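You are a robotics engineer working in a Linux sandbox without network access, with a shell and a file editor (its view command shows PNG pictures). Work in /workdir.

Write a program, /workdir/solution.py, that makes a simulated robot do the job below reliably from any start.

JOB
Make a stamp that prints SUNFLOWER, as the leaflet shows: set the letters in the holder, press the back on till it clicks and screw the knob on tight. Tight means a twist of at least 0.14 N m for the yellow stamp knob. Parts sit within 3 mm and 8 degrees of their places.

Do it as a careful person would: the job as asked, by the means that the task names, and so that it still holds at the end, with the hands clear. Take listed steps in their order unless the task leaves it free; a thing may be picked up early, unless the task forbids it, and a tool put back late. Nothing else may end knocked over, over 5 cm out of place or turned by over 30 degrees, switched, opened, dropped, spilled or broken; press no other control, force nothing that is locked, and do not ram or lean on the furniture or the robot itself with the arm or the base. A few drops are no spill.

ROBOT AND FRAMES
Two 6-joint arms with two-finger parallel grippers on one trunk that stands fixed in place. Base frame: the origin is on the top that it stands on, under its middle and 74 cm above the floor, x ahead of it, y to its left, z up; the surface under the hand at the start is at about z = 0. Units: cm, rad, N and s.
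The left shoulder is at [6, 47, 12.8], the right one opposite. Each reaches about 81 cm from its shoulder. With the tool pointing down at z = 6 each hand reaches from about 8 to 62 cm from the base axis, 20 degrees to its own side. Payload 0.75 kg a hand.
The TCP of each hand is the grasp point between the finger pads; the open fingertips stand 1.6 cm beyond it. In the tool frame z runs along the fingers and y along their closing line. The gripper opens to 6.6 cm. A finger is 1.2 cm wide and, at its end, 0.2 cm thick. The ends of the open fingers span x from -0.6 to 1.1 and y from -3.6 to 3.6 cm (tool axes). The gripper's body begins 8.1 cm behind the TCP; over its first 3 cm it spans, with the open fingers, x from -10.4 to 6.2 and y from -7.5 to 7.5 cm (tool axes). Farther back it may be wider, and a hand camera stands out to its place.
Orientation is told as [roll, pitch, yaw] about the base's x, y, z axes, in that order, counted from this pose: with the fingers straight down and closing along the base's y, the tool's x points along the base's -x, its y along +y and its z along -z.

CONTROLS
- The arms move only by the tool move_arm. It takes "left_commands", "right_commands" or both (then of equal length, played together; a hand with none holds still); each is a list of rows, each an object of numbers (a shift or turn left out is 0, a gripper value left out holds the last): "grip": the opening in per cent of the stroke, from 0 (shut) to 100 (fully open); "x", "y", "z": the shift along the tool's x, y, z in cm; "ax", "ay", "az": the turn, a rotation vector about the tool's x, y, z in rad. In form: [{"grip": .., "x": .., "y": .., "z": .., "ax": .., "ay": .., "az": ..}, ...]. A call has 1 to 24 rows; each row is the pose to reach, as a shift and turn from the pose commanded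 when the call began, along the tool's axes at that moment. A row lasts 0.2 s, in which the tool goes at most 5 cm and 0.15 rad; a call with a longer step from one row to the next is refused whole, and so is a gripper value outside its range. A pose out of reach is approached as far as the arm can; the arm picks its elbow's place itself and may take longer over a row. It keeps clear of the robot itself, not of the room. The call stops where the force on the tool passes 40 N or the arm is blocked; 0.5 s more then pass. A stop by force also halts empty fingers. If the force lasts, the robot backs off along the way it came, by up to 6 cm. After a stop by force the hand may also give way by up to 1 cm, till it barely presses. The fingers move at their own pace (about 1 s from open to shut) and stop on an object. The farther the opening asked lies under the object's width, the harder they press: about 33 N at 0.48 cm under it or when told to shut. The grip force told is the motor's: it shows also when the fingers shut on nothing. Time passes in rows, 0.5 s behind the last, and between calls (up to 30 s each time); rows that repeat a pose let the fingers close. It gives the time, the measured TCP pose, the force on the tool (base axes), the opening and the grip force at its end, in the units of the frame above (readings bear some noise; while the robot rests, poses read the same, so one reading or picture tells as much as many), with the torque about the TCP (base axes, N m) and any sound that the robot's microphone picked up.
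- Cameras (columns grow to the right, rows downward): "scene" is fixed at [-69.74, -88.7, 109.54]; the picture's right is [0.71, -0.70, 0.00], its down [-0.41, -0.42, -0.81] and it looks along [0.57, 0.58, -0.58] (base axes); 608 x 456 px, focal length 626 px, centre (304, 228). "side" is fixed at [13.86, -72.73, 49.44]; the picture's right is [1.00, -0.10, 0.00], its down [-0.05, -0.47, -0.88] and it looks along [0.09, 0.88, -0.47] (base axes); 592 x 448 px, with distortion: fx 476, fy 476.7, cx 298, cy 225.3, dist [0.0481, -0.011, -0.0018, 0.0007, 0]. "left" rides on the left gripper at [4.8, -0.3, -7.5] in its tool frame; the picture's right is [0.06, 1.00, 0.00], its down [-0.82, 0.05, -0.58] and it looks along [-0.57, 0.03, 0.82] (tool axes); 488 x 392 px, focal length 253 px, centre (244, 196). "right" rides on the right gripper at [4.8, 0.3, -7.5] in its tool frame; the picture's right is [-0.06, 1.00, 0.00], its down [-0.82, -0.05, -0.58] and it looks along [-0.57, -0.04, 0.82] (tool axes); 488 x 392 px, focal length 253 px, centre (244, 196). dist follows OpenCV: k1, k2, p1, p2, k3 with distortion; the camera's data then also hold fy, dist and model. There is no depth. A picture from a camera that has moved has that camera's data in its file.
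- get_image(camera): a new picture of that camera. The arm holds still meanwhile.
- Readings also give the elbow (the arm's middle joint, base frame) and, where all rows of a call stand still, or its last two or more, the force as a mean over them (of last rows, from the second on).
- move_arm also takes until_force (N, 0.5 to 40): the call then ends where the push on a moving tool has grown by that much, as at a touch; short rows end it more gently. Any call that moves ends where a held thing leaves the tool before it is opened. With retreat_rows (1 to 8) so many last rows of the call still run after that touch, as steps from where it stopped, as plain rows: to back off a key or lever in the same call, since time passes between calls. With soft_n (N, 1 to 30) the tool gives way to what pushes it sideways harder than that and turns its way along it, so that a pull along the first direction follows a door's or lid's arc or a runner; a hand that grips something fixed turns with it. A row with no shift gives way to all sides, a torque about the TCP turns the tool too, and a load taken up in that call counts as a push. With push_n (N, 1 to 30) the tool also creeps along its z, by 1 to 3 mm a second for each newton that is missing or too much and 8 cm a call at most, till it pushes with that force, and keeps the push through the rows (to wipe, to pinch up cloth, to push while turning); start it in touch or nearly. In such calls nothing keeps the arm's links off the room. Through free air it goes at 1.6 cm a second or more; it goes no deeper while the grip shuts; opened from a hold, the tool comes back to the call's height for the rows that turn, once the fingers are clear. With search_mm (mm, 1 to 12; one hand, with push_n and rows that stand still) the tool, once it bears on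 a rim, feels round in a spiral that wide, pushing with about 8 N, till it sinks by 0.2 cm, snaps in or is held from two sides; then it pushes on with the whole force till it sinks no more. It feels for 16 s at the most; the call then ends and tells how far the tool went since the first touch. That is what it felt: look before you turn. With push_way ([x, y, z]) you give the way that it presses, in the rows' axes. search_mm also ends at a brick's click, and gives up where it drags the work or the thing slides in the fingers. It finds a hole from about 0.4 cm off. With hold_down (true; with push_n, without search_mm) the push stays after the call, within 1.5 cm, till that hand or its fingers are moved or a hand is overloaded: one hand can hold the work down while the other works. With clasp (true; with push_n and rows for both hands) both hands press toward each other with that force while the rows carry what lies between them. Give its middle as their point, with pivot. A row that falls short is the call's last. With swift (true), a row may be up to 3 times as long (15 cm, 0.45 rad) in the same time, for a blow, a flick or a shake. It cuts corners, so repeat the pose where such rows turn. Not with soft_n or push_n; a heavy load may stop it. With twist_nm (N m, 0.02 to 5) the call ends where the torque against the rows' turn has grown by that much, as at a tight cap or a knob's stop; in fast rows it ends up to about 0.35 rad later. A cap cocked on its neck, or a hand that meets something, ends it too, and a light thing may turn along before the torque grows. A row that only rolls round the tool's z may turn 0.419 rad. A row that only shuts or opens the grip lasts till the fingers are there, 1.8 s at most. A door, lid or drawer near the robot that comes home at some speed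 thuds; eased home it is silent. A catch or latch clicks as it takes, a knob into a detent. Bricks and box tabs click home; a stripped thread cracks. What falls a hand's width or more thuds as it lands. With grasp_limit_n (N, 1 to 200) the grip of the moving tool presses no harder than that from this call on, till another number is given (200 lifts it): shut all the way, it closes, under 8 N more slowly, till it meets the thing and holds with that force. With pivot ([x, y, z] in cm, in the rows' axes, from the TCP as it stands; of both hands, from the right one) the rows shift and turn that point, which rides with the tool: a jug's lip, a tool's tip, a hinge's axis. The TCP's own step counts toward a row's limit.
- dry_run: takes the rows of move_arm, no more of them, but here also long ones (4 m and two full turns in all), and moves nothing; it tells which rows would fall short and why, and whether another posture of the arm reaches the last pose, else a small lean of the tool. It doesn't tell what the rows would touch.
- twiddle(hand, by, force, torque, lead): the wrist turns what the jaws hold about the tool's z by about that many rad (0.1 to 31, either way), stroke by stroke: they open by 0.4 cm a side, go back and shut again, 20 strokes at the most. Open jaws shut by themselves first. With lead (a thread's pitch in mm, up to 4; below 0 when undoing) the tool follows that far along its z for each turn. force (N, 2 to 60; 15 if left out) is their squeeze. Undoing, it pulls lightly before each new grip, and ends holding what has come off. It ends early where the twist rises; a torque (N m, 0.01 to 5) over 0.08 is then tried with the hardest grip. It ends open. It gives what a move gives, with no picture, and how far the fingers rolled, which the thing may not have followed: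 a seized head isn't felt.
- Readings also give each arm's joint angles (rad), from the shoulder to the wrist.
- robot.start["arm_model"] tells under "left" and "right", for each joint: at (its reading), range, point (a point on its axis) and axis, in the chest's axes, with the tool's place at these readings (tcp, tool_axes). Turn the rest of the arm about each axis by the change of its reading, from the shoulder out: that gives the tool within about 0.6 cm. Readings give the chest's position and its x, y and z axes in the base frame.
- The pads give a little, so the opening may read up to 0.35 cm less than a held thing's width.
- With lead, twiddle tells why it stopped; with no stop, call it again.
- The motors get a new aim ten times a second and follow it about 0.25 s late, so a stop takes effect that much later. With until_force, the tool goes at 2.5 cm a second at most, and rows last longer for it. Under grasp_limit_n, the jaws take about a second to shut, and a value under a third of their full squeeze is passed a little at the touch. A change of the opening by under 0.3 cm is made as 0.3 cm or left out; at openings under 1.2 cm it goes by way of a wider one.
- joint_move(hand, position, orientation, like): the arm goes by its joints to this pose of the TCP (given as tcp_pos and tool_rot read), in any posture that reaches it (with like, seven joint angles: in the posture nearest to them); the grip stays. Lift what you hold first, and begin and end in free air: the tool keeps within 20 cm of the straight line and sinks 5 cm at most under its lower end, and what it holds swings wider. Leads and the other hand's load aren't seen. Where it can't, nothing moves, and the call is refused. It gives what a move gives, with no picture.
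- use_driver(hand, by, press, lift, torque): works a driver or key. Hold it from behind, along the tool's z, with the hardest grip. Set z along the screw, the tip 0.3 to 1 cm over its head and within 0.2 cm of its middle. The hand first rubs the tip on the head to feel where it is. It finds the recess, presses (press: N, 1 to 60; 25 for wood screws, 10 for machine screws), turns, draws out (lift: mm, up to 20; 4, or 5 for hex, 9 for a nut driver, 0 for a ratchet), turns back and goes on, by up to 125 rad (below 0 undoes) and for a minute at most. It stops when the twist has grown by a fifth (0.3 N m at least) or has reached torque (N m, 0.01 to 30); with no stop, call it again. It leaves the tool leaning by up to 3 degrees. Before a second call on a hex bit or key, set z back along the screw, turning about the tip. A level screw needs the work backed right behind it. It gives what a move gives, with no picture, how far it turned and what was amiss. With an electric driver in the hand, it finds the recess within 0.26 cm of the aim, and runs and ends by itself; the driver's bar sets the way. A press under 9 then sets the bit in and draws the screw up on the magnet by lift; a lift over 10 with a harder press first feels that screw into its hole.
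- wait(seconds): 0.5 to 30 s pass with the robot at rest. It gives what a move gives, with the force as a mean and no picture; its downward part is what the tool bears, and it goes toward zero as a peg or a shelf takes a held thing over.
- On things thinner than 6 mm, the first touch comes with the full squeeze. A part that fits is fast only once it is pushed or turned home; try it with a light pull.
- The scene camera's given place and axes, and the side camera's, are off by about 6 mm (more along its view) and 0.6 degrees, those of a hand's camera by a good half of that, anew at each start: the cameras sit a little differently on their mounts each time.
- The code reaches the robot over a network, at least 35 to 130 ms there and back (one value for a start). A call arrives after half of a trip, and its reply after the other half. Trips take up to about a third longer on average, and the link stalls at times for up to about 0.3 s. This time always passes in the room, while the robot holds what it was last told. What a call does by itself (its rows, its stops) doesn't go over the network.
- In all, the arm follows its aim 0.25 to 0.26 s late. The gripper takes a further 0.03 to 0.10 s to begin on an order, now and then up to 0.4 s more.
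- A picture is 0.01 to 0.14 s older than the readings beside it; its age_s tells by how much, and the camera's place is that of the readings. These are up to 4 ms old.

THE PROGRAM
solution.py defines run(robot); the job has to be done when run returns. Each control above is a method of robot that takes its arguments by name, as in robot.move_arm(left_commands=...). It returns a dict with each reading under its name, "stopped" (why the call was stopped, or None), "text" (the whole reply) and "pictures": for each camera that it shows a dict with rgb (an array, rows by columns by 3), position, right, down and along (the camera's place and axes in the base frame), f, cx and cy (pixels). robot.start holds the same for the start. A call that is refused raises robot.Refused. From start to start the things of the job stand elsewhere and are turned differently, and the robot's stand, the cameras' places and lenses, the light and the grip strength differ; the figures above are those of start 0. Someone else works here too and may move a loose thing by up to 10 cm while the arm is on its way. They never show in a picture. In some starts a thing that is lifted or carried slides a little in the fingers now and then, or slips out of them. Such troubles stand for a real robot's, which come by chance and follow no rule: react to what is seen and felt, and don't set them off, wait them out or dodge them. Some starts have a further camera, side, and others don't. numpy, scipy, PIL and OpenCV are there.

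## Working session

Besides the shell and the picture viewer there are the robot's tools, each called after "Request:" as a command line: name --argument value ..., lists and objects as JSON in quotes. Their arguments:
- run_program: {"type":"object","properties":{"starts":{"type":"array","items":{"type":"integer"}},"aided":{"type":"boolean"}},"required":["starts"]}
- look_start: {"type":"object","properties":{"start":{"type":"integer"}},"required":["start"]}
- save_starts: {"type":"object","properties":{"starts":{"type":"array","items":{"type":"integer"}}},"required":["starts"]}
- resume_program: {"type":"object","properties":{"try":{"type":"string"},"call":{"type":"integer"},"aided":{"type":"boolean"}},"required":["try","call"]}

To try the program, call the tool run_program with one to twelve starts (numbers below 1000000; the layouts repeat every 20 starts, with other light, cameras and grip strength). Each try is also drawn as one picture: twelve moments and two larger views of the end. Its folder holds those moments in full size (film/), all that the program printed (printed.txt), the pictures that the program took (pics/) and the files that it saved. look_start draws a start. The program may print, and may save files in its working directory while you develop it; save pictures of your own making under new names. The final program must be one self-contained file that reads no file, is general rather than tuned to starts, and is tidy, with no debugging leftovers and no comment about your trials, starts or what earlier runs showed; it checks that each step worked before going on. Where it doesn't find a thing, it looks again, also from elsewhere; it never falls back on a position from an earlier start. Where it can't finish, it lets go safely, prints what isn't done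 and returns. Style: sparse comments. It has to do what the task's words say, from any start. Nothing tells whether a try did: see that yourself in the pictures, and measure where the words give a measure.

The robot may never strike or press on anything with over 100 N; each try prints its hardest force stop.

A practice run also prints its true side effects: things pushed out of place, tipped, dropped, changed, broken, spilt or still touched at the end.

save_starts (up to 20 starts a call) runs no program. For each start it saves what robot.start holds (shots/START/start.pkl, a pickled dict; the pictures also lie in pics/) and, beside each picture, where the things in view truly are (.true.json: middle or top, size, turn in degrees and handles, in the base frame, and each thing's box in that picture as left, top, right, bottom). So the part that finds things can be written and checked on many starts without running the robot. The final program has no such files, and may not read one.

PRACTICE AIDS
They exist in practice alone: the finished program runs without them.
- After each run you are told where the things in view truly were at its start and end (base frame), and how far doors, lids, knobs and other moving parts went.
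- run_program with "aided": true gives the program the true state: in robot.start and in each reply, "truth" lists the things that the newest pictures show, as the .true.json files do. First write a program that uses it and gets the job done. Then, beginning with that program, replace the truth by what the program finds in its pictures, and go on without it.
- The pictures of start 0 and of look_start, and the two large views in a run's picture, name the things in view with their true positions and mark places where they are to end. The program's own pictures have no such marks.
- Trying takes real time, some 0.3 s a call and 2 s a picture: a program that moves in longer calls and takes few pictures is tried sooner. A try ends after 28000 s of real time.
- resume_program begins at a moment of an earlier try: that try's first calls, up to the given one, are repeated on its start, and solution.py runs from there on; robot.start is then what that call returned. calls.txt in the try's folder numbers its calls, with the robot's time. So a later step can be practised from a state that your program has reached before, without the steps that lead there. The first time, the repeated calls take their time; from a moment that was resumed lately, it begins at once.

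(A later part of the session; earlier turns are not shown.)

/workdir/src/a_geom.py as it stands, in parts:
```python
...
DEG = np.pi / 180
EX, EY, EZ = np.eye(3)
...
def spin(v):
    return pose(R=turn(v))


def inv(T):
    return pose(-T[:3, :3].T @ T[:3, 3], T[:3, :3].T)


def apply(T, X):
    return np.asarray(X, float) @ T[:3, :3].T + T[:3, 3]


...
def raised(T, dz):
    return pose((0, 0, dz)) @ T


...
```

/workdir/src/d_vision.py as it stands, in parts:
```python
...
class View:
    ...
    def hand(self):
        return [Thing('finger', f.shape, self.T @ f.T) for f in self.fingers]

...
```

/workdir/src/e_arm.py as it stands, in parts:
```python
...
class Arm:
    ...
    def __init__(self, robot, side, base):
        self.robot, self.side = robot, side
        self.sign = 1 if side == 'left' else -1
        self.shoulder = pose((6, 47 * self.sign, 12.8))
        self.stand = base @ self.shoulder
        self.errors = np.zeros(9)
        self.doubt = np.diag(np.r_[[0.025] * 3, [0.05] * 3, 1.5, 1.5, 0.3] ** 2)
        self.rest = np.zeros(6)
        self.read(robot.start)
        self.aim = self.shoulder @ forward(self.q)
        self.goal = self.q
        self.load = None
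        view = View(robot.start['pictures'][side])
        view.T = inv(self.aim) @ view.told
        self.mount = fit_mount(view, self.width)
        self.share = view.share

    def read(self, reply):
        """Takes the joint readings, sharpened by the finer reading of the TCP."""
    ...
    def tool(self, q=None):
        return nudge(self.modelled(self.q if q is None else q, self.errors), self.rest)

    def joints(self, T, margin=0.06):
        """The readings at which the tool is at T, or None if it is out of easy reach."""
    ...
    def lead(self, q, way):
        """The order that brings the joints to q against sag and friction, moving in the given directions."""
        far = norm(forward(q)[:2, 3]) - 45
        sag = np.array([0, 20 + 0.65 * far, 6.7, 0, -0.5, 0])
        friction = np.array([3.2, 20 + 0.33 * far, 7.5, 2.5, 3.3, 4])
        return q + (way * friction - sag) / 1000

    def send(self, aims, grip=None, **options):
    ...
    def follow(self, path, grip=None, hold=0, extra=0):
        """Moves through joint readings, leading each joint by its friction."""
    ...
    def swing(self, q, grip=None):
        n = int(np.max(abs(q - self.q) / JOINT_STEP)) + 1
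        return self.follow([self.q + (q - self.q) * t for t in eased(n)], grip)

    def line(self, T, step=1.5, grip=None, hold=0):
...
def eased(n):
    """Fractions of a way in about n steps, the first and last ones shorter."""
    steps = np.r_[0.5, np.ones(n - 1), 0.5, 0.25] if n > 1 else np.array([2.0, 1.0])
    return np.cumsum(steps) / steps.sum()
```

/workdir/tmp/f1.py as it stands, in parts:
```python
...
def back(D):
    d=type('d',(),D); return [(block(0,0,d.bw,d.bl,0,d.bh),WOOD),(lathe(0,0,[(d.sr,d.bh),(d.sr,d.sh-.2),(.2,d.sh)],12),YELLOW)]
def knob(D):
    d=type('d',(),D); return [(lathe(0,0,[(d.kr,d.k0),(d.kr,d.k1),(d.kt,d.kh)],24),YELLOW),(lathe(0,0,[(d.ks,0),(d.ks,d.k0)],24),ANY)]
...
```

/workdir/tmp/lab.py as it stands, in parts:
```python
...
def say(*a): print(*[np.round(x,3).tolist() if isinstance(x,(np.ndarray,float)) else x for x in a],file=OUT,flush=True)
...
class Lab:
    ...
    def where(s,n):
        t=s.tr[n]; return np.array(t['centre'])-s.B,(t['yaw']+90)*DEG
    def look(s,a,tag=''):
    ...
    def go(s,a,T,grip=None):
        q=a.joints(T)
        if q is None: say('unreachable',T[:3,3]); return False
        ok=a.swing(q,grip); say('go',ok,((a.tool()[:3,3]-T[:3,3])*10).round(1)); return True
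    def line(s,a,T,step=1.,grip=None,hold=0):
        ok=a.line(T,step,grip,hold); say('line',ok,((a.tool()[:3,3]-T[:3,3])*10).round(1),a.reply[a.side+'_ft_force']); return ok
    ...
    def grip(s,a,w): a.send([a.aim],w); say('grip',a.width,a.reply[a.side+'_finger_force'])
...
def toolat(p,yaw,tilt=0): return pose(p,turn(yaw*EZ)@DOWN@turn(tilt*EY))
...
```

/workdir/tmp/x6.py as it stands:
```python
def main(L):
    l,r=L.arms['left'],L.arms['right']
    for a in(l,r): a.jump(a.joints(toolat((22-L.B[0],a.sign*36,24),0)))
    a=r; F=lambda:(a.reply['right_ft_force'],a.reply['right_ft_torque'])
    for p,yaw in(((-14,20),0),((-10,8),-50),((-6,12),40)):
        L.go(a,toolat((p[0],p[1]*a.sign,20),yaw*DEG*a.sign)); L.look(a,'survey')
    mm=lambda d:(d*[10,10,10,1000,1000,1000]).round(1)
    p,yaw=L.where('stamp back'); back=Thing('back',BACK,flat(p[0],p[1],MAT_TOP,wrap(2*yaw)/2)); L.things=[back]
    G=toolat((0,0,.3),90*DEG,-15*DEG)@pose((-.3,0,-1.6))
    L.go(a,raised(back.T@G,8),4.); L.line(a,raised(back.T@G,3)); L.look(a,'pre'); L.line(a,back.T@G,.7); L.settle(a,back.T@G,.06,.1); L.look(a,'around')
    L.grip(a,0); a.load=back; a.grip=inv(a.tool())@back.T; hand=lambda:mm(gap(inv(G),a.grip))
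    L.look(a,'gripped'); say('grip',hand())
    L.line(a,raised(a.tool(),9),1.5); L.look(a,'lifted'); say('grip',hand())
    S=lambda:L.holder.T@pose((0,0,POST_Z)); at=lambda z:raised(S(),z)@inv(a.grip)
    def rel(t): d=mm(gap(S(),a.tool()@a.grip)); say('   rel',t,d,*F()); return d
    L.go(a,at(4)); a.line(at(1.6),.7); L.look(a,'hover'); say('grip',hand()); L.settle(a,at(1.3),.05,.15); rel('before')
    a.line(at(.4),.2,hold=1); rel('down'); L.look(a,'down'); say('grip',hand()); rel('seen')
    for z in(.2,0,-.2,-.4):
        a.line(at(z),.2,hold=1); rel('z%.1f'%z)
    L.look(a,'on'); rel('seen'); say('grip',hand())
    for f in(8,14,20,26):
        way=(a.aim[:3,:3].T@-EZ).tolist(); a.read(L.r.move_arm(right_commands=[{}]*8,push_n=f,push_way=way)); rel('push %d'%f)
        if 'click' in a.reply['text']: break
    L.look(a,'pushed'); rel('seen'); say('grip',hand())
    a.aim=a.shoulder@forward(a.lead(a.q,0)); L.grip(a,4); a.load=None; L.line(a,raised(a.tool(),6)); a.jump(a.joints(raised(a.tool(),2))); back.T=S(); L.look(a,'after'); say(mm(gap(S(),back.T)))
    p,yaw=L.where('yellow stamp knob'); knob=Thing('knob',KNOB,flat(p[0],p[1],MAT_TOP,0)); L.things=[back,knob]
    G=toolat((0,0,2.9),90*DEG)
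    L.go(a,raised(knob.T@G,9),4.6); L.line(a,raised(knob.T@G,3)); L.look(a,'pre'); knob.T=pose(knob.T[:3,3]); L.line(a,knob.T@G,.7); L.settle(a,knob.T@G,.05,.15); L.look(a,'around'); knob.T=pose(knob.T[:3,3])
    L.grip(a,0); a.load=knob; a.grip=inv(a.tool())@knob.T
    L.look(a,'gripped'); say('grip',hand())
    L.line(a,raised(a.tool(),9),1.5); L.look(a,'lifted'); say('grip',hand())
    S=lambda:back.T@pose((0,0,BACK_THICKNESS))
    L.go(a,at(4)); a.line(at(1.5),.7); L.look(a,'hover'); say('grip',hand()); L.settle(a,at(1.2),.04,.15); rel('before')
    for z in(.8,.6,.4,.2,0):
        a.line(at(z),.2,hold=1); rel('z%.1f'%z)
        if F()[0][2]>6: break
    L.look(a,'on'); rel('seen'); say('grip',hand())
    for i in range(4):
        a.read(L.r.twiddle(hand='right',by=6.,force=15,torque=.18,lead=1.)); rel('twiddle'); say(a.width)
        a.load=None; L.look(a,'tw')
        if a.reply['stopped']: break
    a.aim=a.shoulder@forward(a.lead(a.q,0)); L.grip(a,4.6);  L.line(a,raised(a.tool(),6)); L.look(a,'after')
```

View /workdir/tmp/a.png

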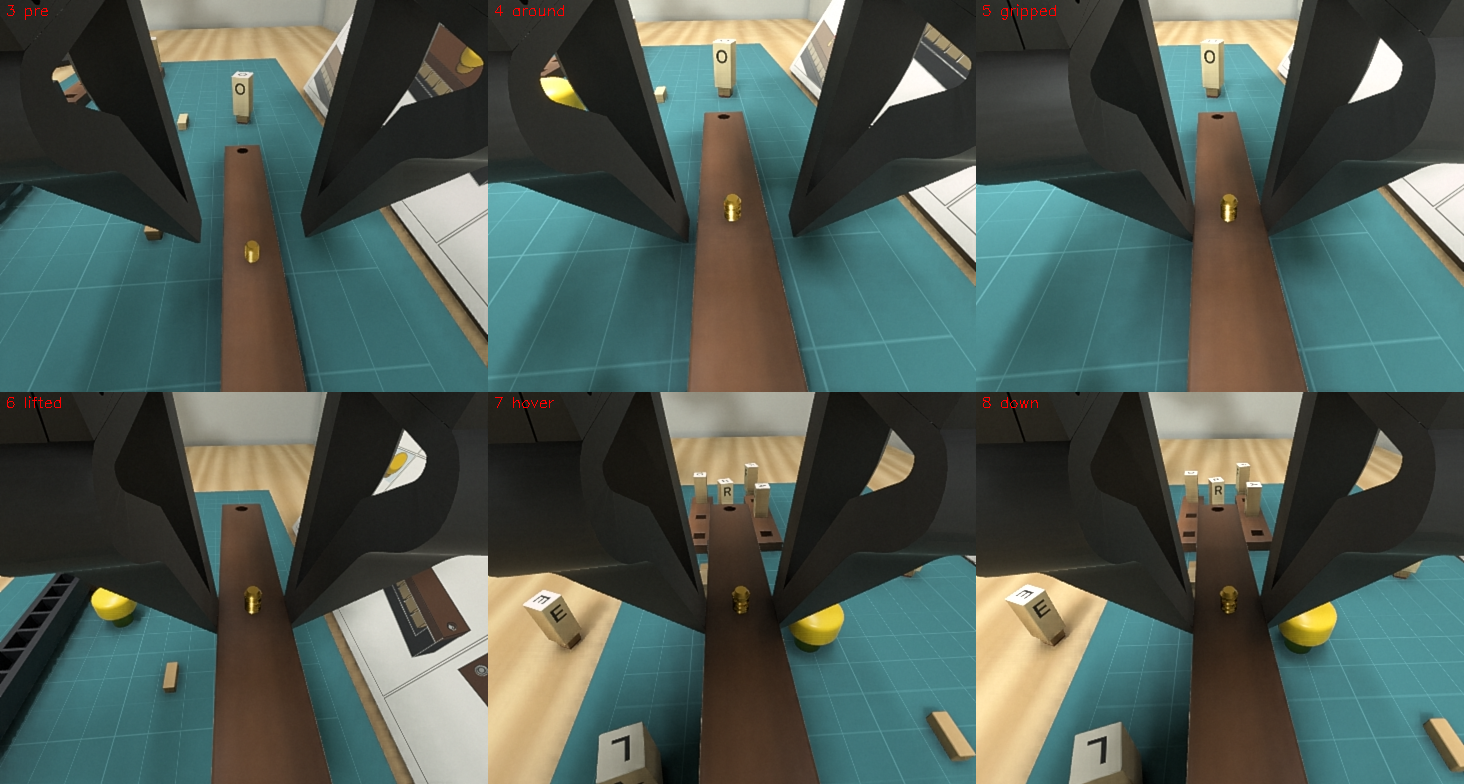

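```bash
cd /workdir; python - <<'E'
s=open('tmp/x6.py').read()
s=s.replace("def main(L):","""def centred(g):
    k=np.argmax(abs(g[1,:3])); n=g[:3,k]*np.sign(g[1,k]); g=spin(np.cross(n,EY))@g
    c=inv(g)[:3,3]; c[k]=0; g[1,3]-=apply(g,c)[1]; return g
def main(L):""")
s=s.replace("a.grip=inv(a.tool())@back.T;","a.grip=centred(inv(a.tool())@back.T);")
s=s.replace("a.grip=inv(a.tool())@knob.T","a.grip=inv(a.tool())@knob.T; a.grip[1,3]=0")
s=s.replace("a.reply['right_ft_force'],a.reply['right_ft_torque']","a.reply[a.side+'_ft_force'],a.reply[a.side+'_ft_torque']")
s=s.replace("    p,yaw=L.where('yellow","""    a.swing(a.joints(toolat((22-L.B[0],a.sign*36,24),0))); a=l
    for p,yaw in(((-14,20),0),((-10,8),-50),((-6,12),40)):
        L.go(a,toolat((p[0],p[1]*a.sign,20),yaw*DEG*a.sign)); L.look(a,'survey')
    p,yaw=L.where('yellow""")
s=s.replace("G=toolat((0,0,2.9),90*DEG)","G=toolat((0,0,2.9),-60*DEG)").replace("hand='right',by","hand='left',by")
s=s.replace("    L.look(a,'on'); rel('seen'); say('grip',hand())\n    for f","    L.look(a,'on'); rel('seen'); say('grip',hand())\n    for f")
s=s.replace("        a.line(at(z),.2,hold=1); rel('z%.1f'%z)\n    L.look","        a.line(at(z),.2,hold=1); rel('z%.1f'%z)\n        if 'click' in a.reply['text']: break\n    L.look")
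open('tmp/x6.py','w').write(s)
E
python tmp/build.py src/a_geom.py src/b_shapes.py src/c_models.py src/d_vision.py src/e_arm.py tmp/lab.py tmp/x6.py
```

```text
(no output)
```

Request:
run_program --starts '[0]' --aided true

```text
start 0: the program ran to its end; ended at 154 s after 80 calls; force stops 0; side effects: none; picture: runs/012_start0/film.png
truly, at the start (base frame, cm): letter o peg middle [45.2, 13.8, 3.1], turned 159.0 degrees; letter f peg middle [33.3, 33.3, 3.1], turned -78.0 degrees; letter s peg middle [39.5, -11.0, 3.1], turned -136.0 degrees; letter w peg middle [31.9, -9.4, 3.1], turned 165.0 degrees; letter e peg middle [17.5, 8.4, 2.2], turned -113.0 degrees; letter r peg middle [29.5, 27.0, 3.1], turned 16.0 degrees; letter n peg middle [19.6, 19.5, 2.2], turned -80.0 degrees; letter l peg middle [25.0, -0.5, 3.1], turned -165.0 degrees; letter u peg middle [17.3, -19.6, 2.2], turned 101.0 degrees; stamp back middle [44.5, -2.8, 2.0], turned -91.0 degrees; yellow stamp knob middle [34.3, 6.8, 2.7], turned -151.0 degrees; letter y peg middle [33.5, -18.5, 3.3], turned -90.0 degrees; letter a peg middle [33.5, 24.5, 3.3], turned -90.0 degrees; letter holder middle [29.0, 3.0, 4.1], turned -90.0 degrees; letter d peg middle [26.5, 29.0, 3.3], turned -90.0 degrees; stamp board middle [36.5, 3.0, 1.4], turned -90.0 degrees
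truly, at the end (base frame, cm): letter o peg middle [45.2, 13.9, 3.1], turned 159.0 degrees; letter f peg middle [33.3, 33.4, 3.1], turned -78.0 degrees; letter s peg middle [39.5, -10.9, 3.1], turned -136.0 degrees; letter w peg middle [31.9, -9.3, 3.1], turned 165.0 degrees; letter e peg middle [17.5, 8.4, 2.2], turned -113.0 degrees; letter r peg middle [29.5, 27.1, 3.1], turned 16.0 degrees; letter n peg middle [19.6, 19.5, 2.2], turned -80.0 degrees; letter l peg middle [25.0, -0.4, 3.1], turned -165.0 degrees; letter u peg middle [17.3, -19.6, 2.2], turned 101.0 degrees; stamp back middle [44.6, -2.8, 2.0], turned -91.0 degrees; yellow stamp knob middle [29.1, 0.1, 5.2], turned 8.0 degrees; letter holder middle [29.2, 3.0, 4.7], turned -91.0 degrees; stamp board middle [36.5, 3.1, 1.4], turned -90.0 degrees; letter y peg middle [33.5, -18.4, 3.3], turned -90.0 degrees; letter a peg middle [33.5, 24.6, 3.3], turned -90.0 degrees; letter d peg middle [26.5, 29.1, 3.3], turned -90.0 degrees
```

```bash
cd /workdir; sed 's/, /,/g; s/\.0\b//g' runs/012_start0/log.txt | sed -n '9,$p' | cut -c1-200; grep -v 'taken$' runs/012_start0/texts.txt | grep '|' | cut -c1-420
```

```text
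look 3 pre True [0.74,398,1,5,0.96,109] moved [-0.5,-0.1,0.8,-1.4,5.4,-1] holder [0.1,0,-0,-0,0.9,-0]
line True [-0.4,-0.9,-1.9] [0.8,0.1,2.6]
settle 2 [0.3,0,-0.2]
look 4 around True [0.69,328,0,0,0.95,127] moved [-0.3,-0.2,-0.2,-0,-0,-2.2] holder [0,-0,0,0,-0,0]
grip 2.48 32.6
look 5 gripped True [0.69,277,0,0,0.84,110] moved [-0.1,0.1,-0.2,0.8,-0.4,-0.1] holder [0,-0,0,0,-0,0]
grip [-0.2,-0.6,-0,-2.7,2.8,-4.1]
line False [0.4,-0.9,-30.9] [0.4,0.2,-2.7]
look 6 lifted True [0.84,287,0.75,51,0,0] moved [0.5,0.2,0.3,-3.2,-0.9,3] holder [0.2,0.1,-0,-0,1.7,-0.8]
grip [-0.8,-0.5,0.3,5.7,0.8,12.7]
go True [1.9,0.9,13.9]
look 7 hover True [0.75,298,0,0,0.01,1] moved [-0,-0.3,-0.9,-3.3,-0.9,-1.2] holder [0,-0,0,-0,-0,0]
grip [-1.1,-0.5,0.2,4.3,0.1,14.5]
settle 4 [0.9,1.6,6.8]
   rel before [1.2,1.9,19.8,13.7,-13.4,2] [-0.5,-0.7,0.6] [0.06,0,-0.04]
   rel down [1.9,2.1,15.3,19.3,-16.9,-0.9] [0.3,0.6,2.2] [-0.09,0.03,0]
look 8 down True [0.76,286,0,0,0.03,2] moved [0.1,0,0.1,-0.2,0.1,-1.7] holder [0,-0,0,-0,-0,0]
grip [-1.8,-0.5,0.3,4.4,-2.3,6.3]
   rel seen [1.1,2.1,15.3,19.4,-19.4,-7.3] [0.3,0.6,2.2] [-0.09,0.03,0]
   rel z0.2 [1,2,15.1,17.9,-19.7,-3.2] [-1.1,-2,0.1] [0.04,-0.06,-0.02]
   rel z0 [0.8,1.4,11.2,13.7,-17.2,0.2] [-2.3,-3.8,-0.4] [0.09,-0.08,-0.04]
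   rel z-0.2 [1.4,2.5,9.5,18.9,-15,-5.2] [0.1,0.3,0.5] [-0.09,0.03,-0.02]
   rel z-0.4 [1.5,1.1,5.5,9.8,-15.4,-2.1] [-2.2,-3,1] [0.09,-0.02,-0.07]
look 9 on True [0.75,273,0,0,0.01,1] moved [-0,0.2,0,-0.7,-0.8,0.2] holder [0,-0,0,-0,-0,0]
   rel seen [2.5,1.3,6.7,7.5,-13.3,-8.3] [-2.2,-3,1] [0.09,-0.02,-0.07]
grip [-0.6,-0.4,1.5,1.3,-1,0.1]
   rel push 8 [3.2,2.6,-17.1,9.5,-14.8,-5.3] [-0.1,2.1,2.6] [-0.09,0,0]
   rel push 14 [3.5,3.4,-23,20.6,-16.5,-4.1] [-3.2,-8,13.6] [-0.07,0.05,0.05]
   rel push 20 [3.6,3.7,-23.1,24.8,-18.1,-2] [-4.8,-10.7,19.1] [-0.21,0.1,0.06]
   rel push 26 [3.7,3.5,-23.3,28.8,-16.8,-2.7] [-7,-16.4,26.4] [-0.36,0.21,0.09]
look 10 pushed True [0.74,233,0.89,40,0,0] moved [-0.1,-0,-0,2.2,1.4,-1.1] holder [0.4,0.1,0,0.4,2.9,0.9]
   rel seen [2.9,3.5,-23.2,24.4,-25.3,-5.3] [-7,-16.4,26.4] [-0.36,0.21,0.09]
grip [-1,-0.4,1.6,-1.4,-4.2,-2]
grip 1.13 0.1
line True [-1.4,-1.6,-31] [0.6,-0.3,-1.6]
look 11 after True [0.75,413,0,0,0.03,3] moved [0.8,0.4,-0.1,-1,0.8,0.7] holder [0,-0,0,0,0,0]
[0.7,0.1,0,0.4,2.9,-12.4]
go True [0.4,-0.6,-3.6]
look 12 survey True [0.75,688,0.07,5,0.03,1] moved [2.9,1,-1,14.8,49.8,-31.3] holder [0,0,0,-0,0.3,0]
go True [-0.6,-0.6,-4.1]
look 13 survey True [0.7,648,0.02,1,0.03,3] moved [0.6,0.9,-0.8,1.9,0.8,1.5] holder [-0,0,-0,-0,-0.4,0.2]
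go True [0.5,-0.1,-5]
look 14 survey True [0.79,659,0,0,0.03,1] moved [-0.5,-0.1,0.2,-0,0.9,-1.2] holder [0,0,0,-0,0,-0]
go True [-1.7,-0.8,-4.3]
line True [-1.1,-0.7,-4] [0.2,-0.7,1.6]
look 15 pre True [0.65,398,0,0,0,0,0.67,42] moved [0.4,0.1,0.3,1.6,-1.2,0.8] holder [0,-0,-0,0,0,0]
line True [-2.6,0.2,-4.8] [0.1,-0.4,1.1]
settle 4 [-0.9,-0.4,-0.2]
look 16 around True [0.59,307,0.17,10,0,0,0.73,49] moved [-0.2,-0.3,-0,-0.9,0.1,0.6] holder [0.2,-0,-0,-0,1.3,-1.3]
grip 3.01 32.8
look 17 gripped True [0.58,255,0.03,2,0,0,0.46,31] moved [0.1,0,-0.1,-0.2,0.3,0.8] holder [0.2,-0,-0,-0,1.2,-1.1]
grip [0.2,-0.1,0.5,-3.6,-8.8,0.5]
line True [-1.7,-0.4,-4.6] [-0.2,-0.2,-2.8]
look 18 lifted True [0.7,434,0,0,0,0,0.67,40] moved [0.6,0.5,-0.3,2.8,-1.2,-1.3] holder [0,-0,-0,-0,-0,-0]
grip [0.3,-0.2,0.4,-7,-13.1,-0.8]
go True [-1.4,-0.5,-4.3]
look 19 hover True [0.73,406,0,0,0.01,1,0.43,25] moved [-0.2,0,0.1,1.1,0.5,0.5] holder [0,0,0,-0,0,-0]
grip [0.4,-0.2,0.6,-6.5,-19.5,-2.7]
settle 4 [-1.8,1.2,-2.5]
   rel before [-2.1,1.3,9.5,4.2,9.4,-2.2] [0.8,-0.2,-1.3] [-0.05,-0.05,-0.03]
   rel z0.8 [-1.5,-0.2,3.5,2.2,8,-2.3] [2,-2.9,0] [0.05,0.01,0.02]
   rel z0.6 [-2,-0.6,3.8,0.1,10.2,-1.8] [-0.3,0.7,-2.6] [-0.09,-0.08,-0.02]
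   rel z0.4 [-2.4,-1.1,3.3,-3.1,10.7,-1.6] [1.9,-3.4,0.7] [0.05,0.05,0.02]
   rel z0.2 [-2.6,-0.2,-0,-1.7,11.3,-0.9] [0.5,-3.1,0.3] [0,-0.01,-0.01]
   rel z0 [-1.1,-1.2,1,-5.8,5.6,-1.3] [-1.8,4.9,-0.7] [-0.07,-0.03,0.01]
look 20 on True [0.71,379,0.49,21,0.02,2,0.47,28] moved [-0,-0,-0.4,-1.4,-0,0.8] holder [1.5,-0,-0,0.1,8.6,-6.3]
   rel seen [-1.5,-1.2,1.4,-8.1,1.7,-30.7] [-1.8,4.9,-0.7] [-0.07,-0.03,0.01]
grip [0.5,-0.2,0.5,-9.5,-22.2,-0.3]
   rel twiddle [-0.6,-2.4,4.5,6.7,-5,501.1] [-0.9,0.5,0.1] [-0.06,-0.02,-0.01]
0
look 21 tw True [0.75,330,0.18,32,0.02,4,0.03,1] moved [0,-0,0.3,-1,-0.6,-0.5] holder [1,-0.5,-0,0.2,10.3,-8.3]
grip 4.58 0
line True [0.2,0.3,-6.6] [-0.5,0,-0.8]
look 22 after True [0.74,531,0.12,13,0.04,7,0.04,2] moved [0.1,0.1,-0.4,0.1,-1.1,-0.3] holder [0.1,-0,0,-0,1.3,0.3]
18 move_arm {} time: 28.6 | stopped in row 7 (right hand): the held thing left the tool; the commanded pose is now the measured one
76 twiddle {'hand': 'left', 'by': 6.0, 'force': 15, 'torque': 0.18, 'lead': 1.0} time: 149.2 | fingers rolled: 2.618 | strokes: 2 | stopped: the grip shut on nothing
```

```bash
cd /workdir; python - <<'E'
s=open('src/e_arm.py').read()
s=s.replace("""        self.rest = np.zeros(6)
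""","""        self.rest = np.zeros(6)
        self.drag = np.zeros((6, 2))
        self.drag_doubt = np.array([np.diag(v) ** 2.0 for v in ((1, 1), (8, 5), (4, 2), (1, 1), (2, 1), (1, 1))])
""")
s=s.replace("""        return q + (way * friction - sag) / 1000
""","""        return q + (way * (friction + self.drag[:, 1]) - sag - self.drag[:, 0]) / 1000

    def learn_drag(self, start, q):
        for j in np.nonzero(abs(q - start) > 0.03)[0]:
            h, doubt = np.array([1, -np.sign(q[j] - start[j])]), self.drag_doubt[j]
            gain = doubt @ h / (h @ doubt @ h + 4)
            self.drag[j] += gain * np.clip(1000 * (self.q[j] - q[j]), -12, 12)
            doubt += 0.03 * np.eye(2) - np.outer(gain, h @ doubt)
""")
s=s.replace("""        return self.follow([self.q + (q - self.q) * t for t in eased(n)], grip)
""","""        start = self.q
        done = self.follow([start + (q - start) * t for t in eased(n)], grip)
        if done:
            self.learn_drag(start, q)
        return done
""")
open('src/e_arm.py','w').write(s)
s=open('tmp/x6.py').read()
s=s.replace("    L.line(a,raised(a.tool(),9),1.5); L.look(a,'lifted'); say('grip',hand())","    assert L.line(a,raised(a.tool(),9),1.5); L.look(a,'lifted'); say('grip',hand(),a.drag.T.round(1))")
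s=s.replace("L.grip(a,4); a.load","L.grip(a,4); L.grip(a,4); a.load")
open('tmp/x6.py','w').write(s)
E
python tmp/build.py src/a_geom.py src/b_shapes.py src/c_models.py src/d_vision.py src/e_arm.py tmp/lab.py tmp/x6.py
```

```text
(no output)
```

Request:
run_program --starts '[0]' --aided true

```text
start 0: the program ran to its end; ended at 280 s after 86 calls; force stops 0; side effects: none; picture: runs/013_start0/film.png
truly, at the start (base frame, cm): letter o peg middle [45.2, 13.8, 3.1], turned 159.0 degrees; letter f peg middle [33.3, 33.3, 3.1], turned -78.0 degrees; letter s peg middle [39.5, -11.0, 3.1], turned -136.0 degrees; letter w peg middle [31.9, -9.4, 3.1], turned 165.0 degrees; letter e peg middle [17.5, 8.4, 2.2], turned -113.0 degrees; letter r peg middle [29.5, 27.0, 3.1], turned 16.0 degrees; letter n peg middle [19.6, 19.5, 2.2], turned -80.0 degrees; letter l peg middle [25.0, -0.5, 3.1], turned -165.0 degrees; letter u peg middle [17.3, -19.6, 2.2], turned 101.0 degrees; stamp back middle [44.5, -2.8, 2.0], turned -91.0 degrees; yellow stamp knob middle [34.3, 6.8, 2.7], turned -151.0 degrees; letter y peg middle [33.5, -18.5, 3.3], turned -90.0 degrees; letter a peg middle [33.5, 24.5, 3.3], turned -90.0 degrees; letter holder middle [29.0, 3.0, 4.1], turned -90.0 degrees; letter d peg middle [26.5, 29.0, 3.3], turned -90.0 degrees; stamp board middle [36.5, 3.0, 1.4], turned -90.0 degrees
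truly, at the end (base frame, cm): letter o peg middle [45.2, 13.8, 3.1], turned 159.0 degrees; letter f peg middle [33.3, 33.3, 3.1], turned -78.0 degrees; letter s peg middle [39.5, -11.0, 3.1], turned -136.0 degrees; letter w peg middle [31.9, -9.4, 3.1], turned 165.0 degrees; letter e peg middle [17.5, 8.4, 2.2], turned -113.0 degrees; letter r peg middle [29.5, 27.0, 3.1], turned 16.0 degrees; letter n peg middle [19.6, 19.5, 2.2], turned -80.0 degrees; letter l peg middle [25.0, -0.5, 3.1], turned -165.0 degrees; letter u peg middle [17.3, -19.6, 2.2], turned 101.0 degrees; stamp back middle [29.0, 3.1, 6.6], turned -90.0 degrees; yellow stamp knob middle [29.0, 3.1, 8.7], turned -77.0 degrees; letter holder middle [29.0, 3.1, 4.1], turned -90.0 degrees; stamp board middle [36.5, 3.0, 1.4], turned -90.0 degrees; letter y peg middle [33.5, -18.5, 3.3], turned -90.0 degrees; letter a peg middle [33.5, 24.5, 3.3], turned -90.0 degrees; letter d peg middle [26.5, 29.0, 3.3], turned -90.0 degrees
```

```bash
cd /workdir; sed 's/, /,/g; s/\.0\b//g' runs/013_start0/log.txt | sed -n '9,$p' | cut -c1-200; grep -v 'taken$' runs/013_start0/texts.txt | grep '|' | cut -c1-420
```

```text
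look 3 pre True [0.75,399,0.83,5,0.96,107] moved [-0.8,-0,0.3,-0.5,4.3,-4.5] holder [0.1,-0,-0,-0,1,-0.1]
line True [-1,-0.1,0.6] [0.8,0,2.6]
settle 3 [0,-0,0]
look 4 around True [0.69,319,0,0,0.88,118] moved [0.1,0,0.3,-0.6,-0.7,2] holder [0,-0,0,-0,0,-0]
grip 2.48 32.8
look 5 gripped True [0.69,270,0,0,0.82,109] moved [-0.2,-0.1,-0.4,0.3,-0.2,0] holder [0,-0,0,-0,0,-0]
grip [-0,0.5,1,0.1,-4.4,1.5]
line True [0.5,-1.3,-0.9] [-0.4,-0.7,-2]
look 6 lifted True [0.8,274,0.9,113,0.88,115] moved [0.4,0.2,0.5,-0.8,-0.4,-1] holder [0.2,0.1,-0,-0,1.3,0.3]
grip [-0.1,-0,1.4,-3.9,-4.7,3] [[-0.5,2.7,-0.6,-0.4,1,-1.6],[0,-0.5,0.1,0.4,-0.1,1.1]]
go True [0.1,-0.5,1.6]
look 7 hover True [0.75,311,0,0,0.81,95] moved [-0.1,-0,-0.7,-3.8,-0.5,-0.9] holder [0,0,0,-0,0,0]
grip [-0.3,-0.3,1.6,-3.4,15.3,-0.4]
settle 4 [-0.2,-0.1,-0.3]
   rel before [-0.2,-0.1,12.7,-1.7,1.8,2.5] [-0.2,0.3,-0.7] [-0.01,-0.01,-0.04]
   rel down [0.3,0.4,5.1,-0.1,0.2,0] [0.7,1.1,-0.1] [-0.04,0.01,0.01]
look 8 down True [0.75,319,0,0,0.84,102] moved [0.3,0.3,-0.1,-1.1,0.7,-0.9] holder [0,0,0,-0,0,0]
grip [-0.4,-0.4,1.7,-3.1,27.9,-0.7]
   rel seen [-0.1,-0,5.1,-0.5,13.5,0.9] [0.7,1.1,-0.1] [-0.04,0.01,0.01]
   rel z0.2 [-0.9,-0.3,3,-0.4,-1.3,-2.6] [1.8,4.1,0.3] [-0.09,-0.01,0.04]
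   rel z0 [-1.1,0,2.6,3.7,0.2,-0.5] [-2.3,-4.1,5.7] [-0.16,0.18,0.01]
   rel z-0.2 [-0.9,-0,2.6,3.8,0.4,-0.9] [-3.5,-5.6,5.5] [-0.15,0.16,0.05]
   rel z-0.4 [-0.5,0.3,2.2,5.8,-0.7,-1.6] [-2.4,-6.3,14.2] [-0.3,0.34,0.03]
look 9 on True [0.74,315,0,0,0.9,113] moved [-0.1,-0.1,-0.1,-0.3,-0.8,0.1] holder [0,0,0,-0,0,0]
   rel seen [-0.6,0.1,2.5,-1.7,14,-2.3] [-2.4,-6.3,14.2] [-0.3,0.34,0.03]
grip [-0.6,-0.6,1.8,-11.4,42.3,-1.3]
   rel push 8 [-0.6,-0,2.8,-1.4,13.8,-2.3] [-2.4,-3.6,5.9] [0.03,0.11,-0.01]
   rel push 14 [-0.3,0.3,2.2,5.3,11.6,-2.8] [-1.5,-4.1,13.1] [-0.26,0.32,0.03]
   rel push 20 [0.5,0.4,1.6,11.1,10.4,-2.6] [-2.9,-9.6,21.3] [-0.36,0.41,0.08]
   rel push 26 [0.2,0.7,-0.5,19.9,7.6,0.8] [-6,-13.8,24.4] [-0.4,0.44,0.16]
look 10 pushed True [0.74,305,0,0,0.85,103] moved [0,-0.1,-0.2,0.9,0,1.3] holder [0,0,0,-0,0,0]
   rel seen [0.3,-0.1,1.1,-5.2,4.7,-0.8] [-6,-13.8,24.4] [-0.4,0.44,0.16]
grip [-0.4,-1.3,3.2,-36.5,39.8,-1]
grip 4 0
grip 4 0
line True [0.1,-3.1,-36] [0.2,0,-1.9]
look 11 after True [0.77,437,0,0,0.88,109] moved [0.2,0,0.6,0.4,-0.2,-1.4] holder [0,0,0,-0,0,0]
[0.4,0.8,0.1,0,-0.1,-1.4]
go True [0.5,-0.2,-0.8]
look 12 survey True [0.76,694,0.28,20,0.96,44] moved [3,1,-0.5,14.8,50.7,-29.4] holder [0.4,0,0,0,4.2,-0.5]
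go True [0.1,1.7,0.4]
look 13 survey True [0.73,677,0.52,32,0.54,54] moved [0.7,1.3,-1.2,1.9,-1.1,0.4] holder [0.3,0.1,0,-0,3,-0.1]
go True [0.3,-0.2,-0.1]
look 14 survey True [0.82,689,0,0,1,14] moved [-1.3,0,0.3,-1.8,0.8,-4.1] holder [0,-0,-0,0,0,-0]
go True [-0.6,-1.3,0.5]
line True [-0.2,0.2,-0.5] [0.1,-0.6,1]
look 15 pre True [0.7,432,1,50,0.4,41,0.7,44] moved [0.7,-0.3,0.5,2.8,0.7,4.2] holder [-0.7,0,-0,0.1,-26.9,5.6]
line True [4.2,-0.7,6.3] [3,-0.8,5.4]
settle 4 [3.9,-0.1,5.1]
look 16 around True [0.69,373,0.14,14,0.41,28,0.67,42] moved [-0.3,-0.2,0,-1.8,-0.1,0.8] holder [-0.1,-0,0,0,-2.3,0.9]
grip 3.01 33.4
look 17 gripped True [0.69,311,0.15,16,0.49,37,0.52,31] moved [0.1,0.3,-0.1,-0.4,-0.4,-2] holder [-0.1,-0,0,0,-0.5,0.5]
grip [0,-0,0.9,-11.6,-6.9,5.1]
line True [-0.2,-0.3,-0.4] [0.6,0.1,-2.7]
look 18 lifted True [0.74,455,0.97,34,0.53,57,0.78,46] moved [0.6,0.4,-0.6,4.3,0.7,-0.6] holder [-1.5,-0,-0,0,-8.7,1.3]
grip [-0,-0.2,0.9,-20,-5,3.8] [[-0.1,3.4,-1.5,0.1,2.3,-0.2],[-0.1,-1.1,-0.5,-0.1,0.2,-0.7]]
go True [0,0.5,0.3]
look 19 hover True [0.76,442,0.71,35,0.55,62,0.72,43] moved [-0.1,-0.3,-0.1,-2,-1.5,2.1] holder [1.1,0,-0,0.1,13.9,-4.2]
grip [-0.1,-0.3,1.1,-26.7,-6.8,4.3]
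settle 4 [-0.1,0.3,0.4]
   rel before [-0.1,0.4,12.4,2.4,0.6,-0.9] [-0.4,2.1,-0.7] [0,0.03,-0.02]
   rel z0.8 [-0.1,0.3,8.9,-1.4,0.5,2] [-1.1,1.9,-0.7] [-0.05,-0.01,0.01]
   rel z0.6 [0.3,0,7.5,-3.6,-0.7,-2.6] [-1.4,2.4,4] [-0.14,0.12,-0.02]
   rel z0.4 [0.3,0.3,7.1,-2.5,-0.2,-0.5] [0.5,1.8,11.7] [0.02,0.25,0.02]
look 20 on True [0.75,417,0.74,42,0.59,66,0.75,46] moved [0.1,-0.1,0.1,-0.5,1.2,1.6] holder [1.5,-0,-0,0,19.3,-1.5]
   rel seen [-1.7,0.4,7.1,-8.6,-2.1,-28.4] [0.5,1.8,11.7] [0.02,0.25,0.02]
grip [-0,-0.4,1.1,-34.2,-9.1,3.3]
   rel twiddle [1.3,0,16.7,2.5,2.9,-207] [0.3,-0.2,-0.1] [-0.03,0,-0.01]
6.58
look 21 tw True [0.77,626,0,0,0.65,32,0.89,68] moved [0,0.2,-0.1,1.1,0,-2.2] holder [0,-0,0,-0,-0,-0]
   rel twiddle [2.4,-1.2,19.1,-7.7,-19.8,118.2] [1.4,-1.1,0.2] [0.02,0.04,-0.01]
6.6
look 22 tw True [0.72,532,0.89,39,0.68,102,0.9,60] moved [0.1,-0,0.1,0.5,0.1,-0.1] holder [1.7,-0,-0,0,9.6,-3.7]
   rel twiddle [1.6,1.6,12.2,-13.9,27.8,-1119] [-1.1,2.4,-0.7] [-0.06,-0.05,-0.01]
4.53
look 23 tw True [0.83,368,0.49,37,0.52,68,0.5,34] moved [0,0.2,-0.2,1.8,-0.7,-1] holder [0,-0,-0,-0,1.1,-1.4]
   rel twiddle [2.5,2.5,14.6,-15.2,59.3,-1916.5] [-1.2,2,-0.8] [0.01,0.01,0.01]
4.67
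look 24 tw True [0.74,290,0.76,100,0.84,145,0.52,32] moved [0.3,-0.1,0.4,-2.4,-2.1,-0.2] holder [-0.2,0.2,0,-0,0.6,-0.5]
grip 4.67 0
line True [0.4,-1.3,-2.7] [-2.1,4.2,-1.7]
look 25 after True [0.78,474,0.63,58,0.66,112,0.93,50] moved [-0.1,-0.2,-0.1,1.4,0.8,0.3] holder [-0.3,0.1,0,-0,0,-0.9]
38 move_arm {'push_n': 26, 'push_way': [0.3524909105910491, 0.045075216153114966, 0.9347290424713691]} time: 58.0 | heard: snap
76 twiddle {'hand': 'left', 'by': 6.0, 'force': 15, 'torque': 0.18, 'lead': 1.0} time: 176.6 | fingers rolled: 6.004 | strokes: 5
78 twiddle {'hand': 'left', 'by': 6.0, 'force': 15, 'torque': 0.18, 'lead': 1.0} time: 213.5 | fingers rolled: 6.004 | strokes: 4
80 twiddle {'hand': 'left', 'by': 6.0, 'force': 15, 'torque': 0.18, 'lead': 1.0} time: 245.6 | fingers rolled: 6.004 | strokes: 4
82 twiddle {'hand': 'left', 'by': 6.0, 'force': 15, 'torque': 0.18, 'lead': 1.0} time: 276.5 | fingers rolled: 6.004 | strokes: 4
```

```bash
cd /workdir; sed -n '72,78p' runs/013_start0/calls.txt | cut -c1-200; cat > solution.py <<'E'
import numpy as np
def run(robot):
    def show(t,r):
        print(t,r['time'],r['left_tcp_pos'],r['left_tool_rot'],r['left_ft_force'],r['left_ft_torque'],r['left_width'],r['left_joint angles'][-1],' | '.join(l for l in r['text'].split('\n') if not l.startswith(('left_','right_','chest','time'))),flush=True)
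    show('start',robot.start)
    for i in range(3):
        r=robot.twiddle(hand='left',by=31,force=15,torque=.2,lead=1.25); show('tw',r)
        if r['stopped']: break
    r=robot.get_image(camera='left'); print([t for t in (r['truth']['things'] if isinstance(r['truth'],dict) else r['truth']) if 'knob' in t['name'] or 'back' in t['name']])
E
```

```text
72 105.3 s move_arm
73 107.1 s move_arm
74 108.9 s move_arm
75 109.0 s get_image
76 176.6 s twiddle
77 176.7 s get_image
78 213.5 s twiddle
```

Request:
resume_program --try "013_start0" --call 74 --aided true

```text
start 0: the program ran to its end; ended at 155 s after 2 calls; force stops 0; side effects: none; picture: runs/014_start0/film.png
truly, at the start (base frame, cm): letter o peg middle [45.2, 13.8, 3.1], turned 159.0 degrees; letter f peg middle [33.3, 33.3, 3.1], turned -78.0 degrees; letter s peg middle [39.5, -11.0, 3.1], turned -136.0 degrees; letter w peg middle [31.9, -9.4, 3.1], turned 165.0 degrees; letter e peg middle [17.5, 8.4, 2.2], turned -113.0 degrees; letter r peg middle [29.5, 27.0, 3.1], turned 16.0 degrees; letter n peg middle [19.6, 19.5, 2.2], turned -80.0 degrees; letter l peg middle [25.0, -0.5, 3.1], turned -165.0 degrees; letter u peg middle [17.3, -19.6, 2.2], turned 101.0 degrees; stamp back middle [44.5, -2.8, 2.0], turned -91.0 degrees; yellow stamp knob middle [34.3, 6.8, 2.7], turned -151.0 degrees; letter y peg middle [33.5, -18.5, 3.3], turned -90.0 degrees; letter a peg middle [33.5, 24.5, 3.3], turned -90.0 degrees; letter holder middle [29.0, 3.0, 4.1], turned -90.0 degrees; letter d peg middle [26.5, 29.0, 3.3], turned -90.0 degrees; stamp board middle [36.5, 3.0, 1.4], turned -90.0 degrees
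truly, at the end (base frame, cm): letter o peg middle [45.2, 13.8, 3.1], turned 159.0 degrees; letter f peg middle [33.3, 33.3, 3.1], turned -78.0 degrees; letter s peg middle [39.5, -11.0, 3.1], turned -136.0 degrees; letter w peg middle [31.9, -9.4, 3.1], turned 165.0 degrees; letter e peg middle [17.5, 8.4, 2.2], turned -113.0 degrees; letter r peg middle [29.5, 27.0, 3.1], turned 16.0 degrees; letter n peg middle [19.6, 19.5, 2.2], turned -80.0 degrees; letter l peg middle [25.0, -0.5, 3.1], turned -165.0 degrees; letter u peg middle [17.3, -19.6, 2.2], turned 101.0 degrees; stamp back middle [29.0, 3.1, 6.6], turned -90.0 degrees; yellow stamp knob middle [29.0, 3.1, 9.1], turned 56.0 degrees; letter holder middle [29.0, 3.1, 4.1], turned -90.0 degrees; stamp board middle [36.5, 3.0, 1.4], turned -90.0 degrees; letter y peg middle [33.5, -18.5, 3.3], turned -90.0 degrees; letter a peg middle [33.5, 24.5, 3.3], turned -90.0 degrees; letter d peg middle [26.5, 29.0, 3.3], turned -90.0 degrees
start 108.9 [29.03, 2.48, 10.06] [0.059, 0.007, -1.098] [0.5, 0.8, 11.4] [0.03, 0.27, 0.03] 3.01 0.03 left joints allow a turn about the tool's z of: [2.967, -2.967]
tw 154.5 [29.25, 2.26, 12.36] [0.07, -0.018, -0.543] [-0.6, 0.4, -0.7] [-0.01, -0.01, -0.01] 0.0 0.581 fingers rolled: 2.618 | strokes: 2 | stopped: the grip shut on nothing
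[{'name': 'stamp back', 'centre': [29.0, 3.1, 6.6], 'size': [20.0, 2.6, 2.1], 'yaw': -90.0, 'tilt': 0, 'foot_top_z': [5.6, 7.7]}, {'name': 'yellow stamp knob', 'centre': [29.0, 3.1, 9.1], 'size': [3.2, 3.2, 3.5], 'yaw': 56.0, 'tilt': 0, 'foot_top_z': [7.3, 10.8]}]
```

```bash
cd /workdir; cat > solution.py <<'E'
import numpy as np
def run(robot):
    def show(t,r):
        print(t,r['time'],r['left_tcp_pos'],r['left_ft_force'],r['left_ft_torque'],r['left_width'],r['left_finger_force'],r['left_joint angles'][-1],' | '.join(l for l in r['text'].split('\n') if not l.startswith(('left','right_','chest','time'))),flush=True)
    def knob():
        r=robot.get_image(camera='side'); print([(t['centre'],t['yaw'],t['tilt']) for t in (r['truth']['things'] if isinstance(r['truth'],dict) else r['truth']) if 'knob' in t['name']])
    def roll(by,step,dz=0,**k):
        n=int(np.ceil(abs(by)/step)); return robot.move_arm(left_commands=[dict(az=by*(i+1)/n,z=dz*(i+1)/n) for i in range(n)],**k)
    show('start',robot.start); knob(); r=robot.start
    for i in range(8):
        by=2.8-abs(r['left_joint angles'][-1])*np.sign(i==0)+2.8*(i>0)
        r=roll(by,.25,.13*by/6.28,twist_nm=.08); show('roll',r); knob()
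        if r['stopped']: break
        r=robot.move_arm(left_commands=[dict(grip=62)]); r=roll(-5.6,.4); show('back',r)
        r=robot.move_arm(left_commands=[dict(grip=0)],grasp_limit_n=15); show('grip',r)
    r=robot.move_arm(left_commands=[dict(grip=62)]); show('open',r); r=roll(-2 if r['left_joint angles'][-1]*np.sign(by)!=99 else 0,.4); show('back',r); knob()
    r=robot.move_arm(left_commands=[dict(grip=0)],grasp_limit_n=200); show('grip',r)
    for i in range(30):
        r=roll(.01 if i<10 else .05,.05); show('step',r)
        if i%5==4: knob()
        if 'crack' in r['text']: break
E
```

```text
(no output)
```

Request:
resume_program --try "013_start0" --call 74 --aided true

```text
start 0: the program crashed; ended at 109 s after 1 calls; force stops 0; side effects: stamp knob is still touched; picture: runs/015_start0/film.png
truly, at the start (base frame, cm): letter o peg middle [45.2, 13.8, 3.1], turned 159.0 degrees; letter f peg middle [33.3, 33.3, 3.1], turned -78.0 degrees; letter s peg middle [39.5, -11.0, 3.1], turned -136.0 degrees; letter w peg middle [31.9, -9.4, 3.1], turned 165.0 degrees; letter e peg middle [17.5, 8.4, 2.2], turned -113.0 degrees; letter r peg middle [29.5, 27.0, 3.1], turned 16.0 degrees; letter n peg middle [19.6, 19.5, 2.2], turned -80.0 degrees; letter l peg middle [25.0, -0.5, 3.1], turned -165.0 degrees; letter u peg middle [17.3, -19.6, 2.2], turned 101.0 degrees; stamp back middle [44.5, -2.8, 2.0], turned -91.0 degrees; yellow stamp knob middle [34.3, 6.8, 2.7], turned -151.0 degrees; letter y peg middle [33.5, -18.5, 3.3], turned -90.0 degrees; letter a peg middle [33.5, 24.5, 3.3], turned -90.0 degrees; letter holder middle [29.0, 3.0, 4.1], turned -90.0 degrees; letter d peg middle [26.5, 29.0, 3.3], turned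 -90.0 degrees; stamp board middle [36.5, 3.0, 1.4], turned -90.0 degrees
truly, at the end (base frame, cm): letter o peg middle [45.2, 13.8, 3.1], turned 159.0 degrees; letter f peg middle [33.3, 33.3, 3.1], turned -78.0 degrees; letter s peg middle [39.5, -11.0, 3.1], turned -136.0 degrees; letter w peg middle [31.9, -9.4, 3.1], turned 165.0 degrees; letter e peg middle [17.5, 8.4, 2.2], turned -113.0 degrees; letter r peg middle [29.5, 27.0, 3.1], turned 16.0 degrees; letter n peg middle [19.6, 19.5, 2.2], turned -80.0 degrees; letter l peg middle [25.0, -0.5, 3.1], turned -165.0 degrees; letter u peg middle [17.3, -19.6, 2.2], turned 101.0 degrees; stamp back middle [29.0, 3.0, 6.6], turned -90.0 degrees; yellow stamp knob middle [29.0, 3.0, 9.1], turned -153.0 degrees; letter holder middle [29.0, 3.0, 4.1], turned -90.0 degrees; stamp board middle [36.5, 3.0, 1.4], turned -90.0 degrees; letter y peg middle [33.5, -18.5, 3.3], turned -90.0 degrees; letter a peg middle [33.5, 24.5, 3.3], turned -90.0 degrees; letter d peg middle [26.5, 29.0, 3.3], turned -90.0 degrees
start 108.9 [29.03, 2.48, 10.06] [0.5, 0.8, 11.4] [0.03, 0.27, 0.03] 3.01 32.7 0.03 
[([29.0, 3.0, 9.1], -153.0, 0)]
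Traceback (most recent call last):
  File "solution.py", line 11, in run
    by=2.8-abs(r['left_joint angles'][-1])*np.sign(i==0)+2.8*(i>0)
                                           ~~~~~~~^^^^^^
numpy._core._exceptions._UFuncNoLoopError: ufunc 'sign' did not contain a loop with signature matching types <class 'numpy.dtypes.BoolDType'> -> None
```

```bash
cd /workdir; sed -i "s/        by=2.8-abs.*/        by=5.6 if i else 2.8/" solution.py
```

```text
(no output)
```

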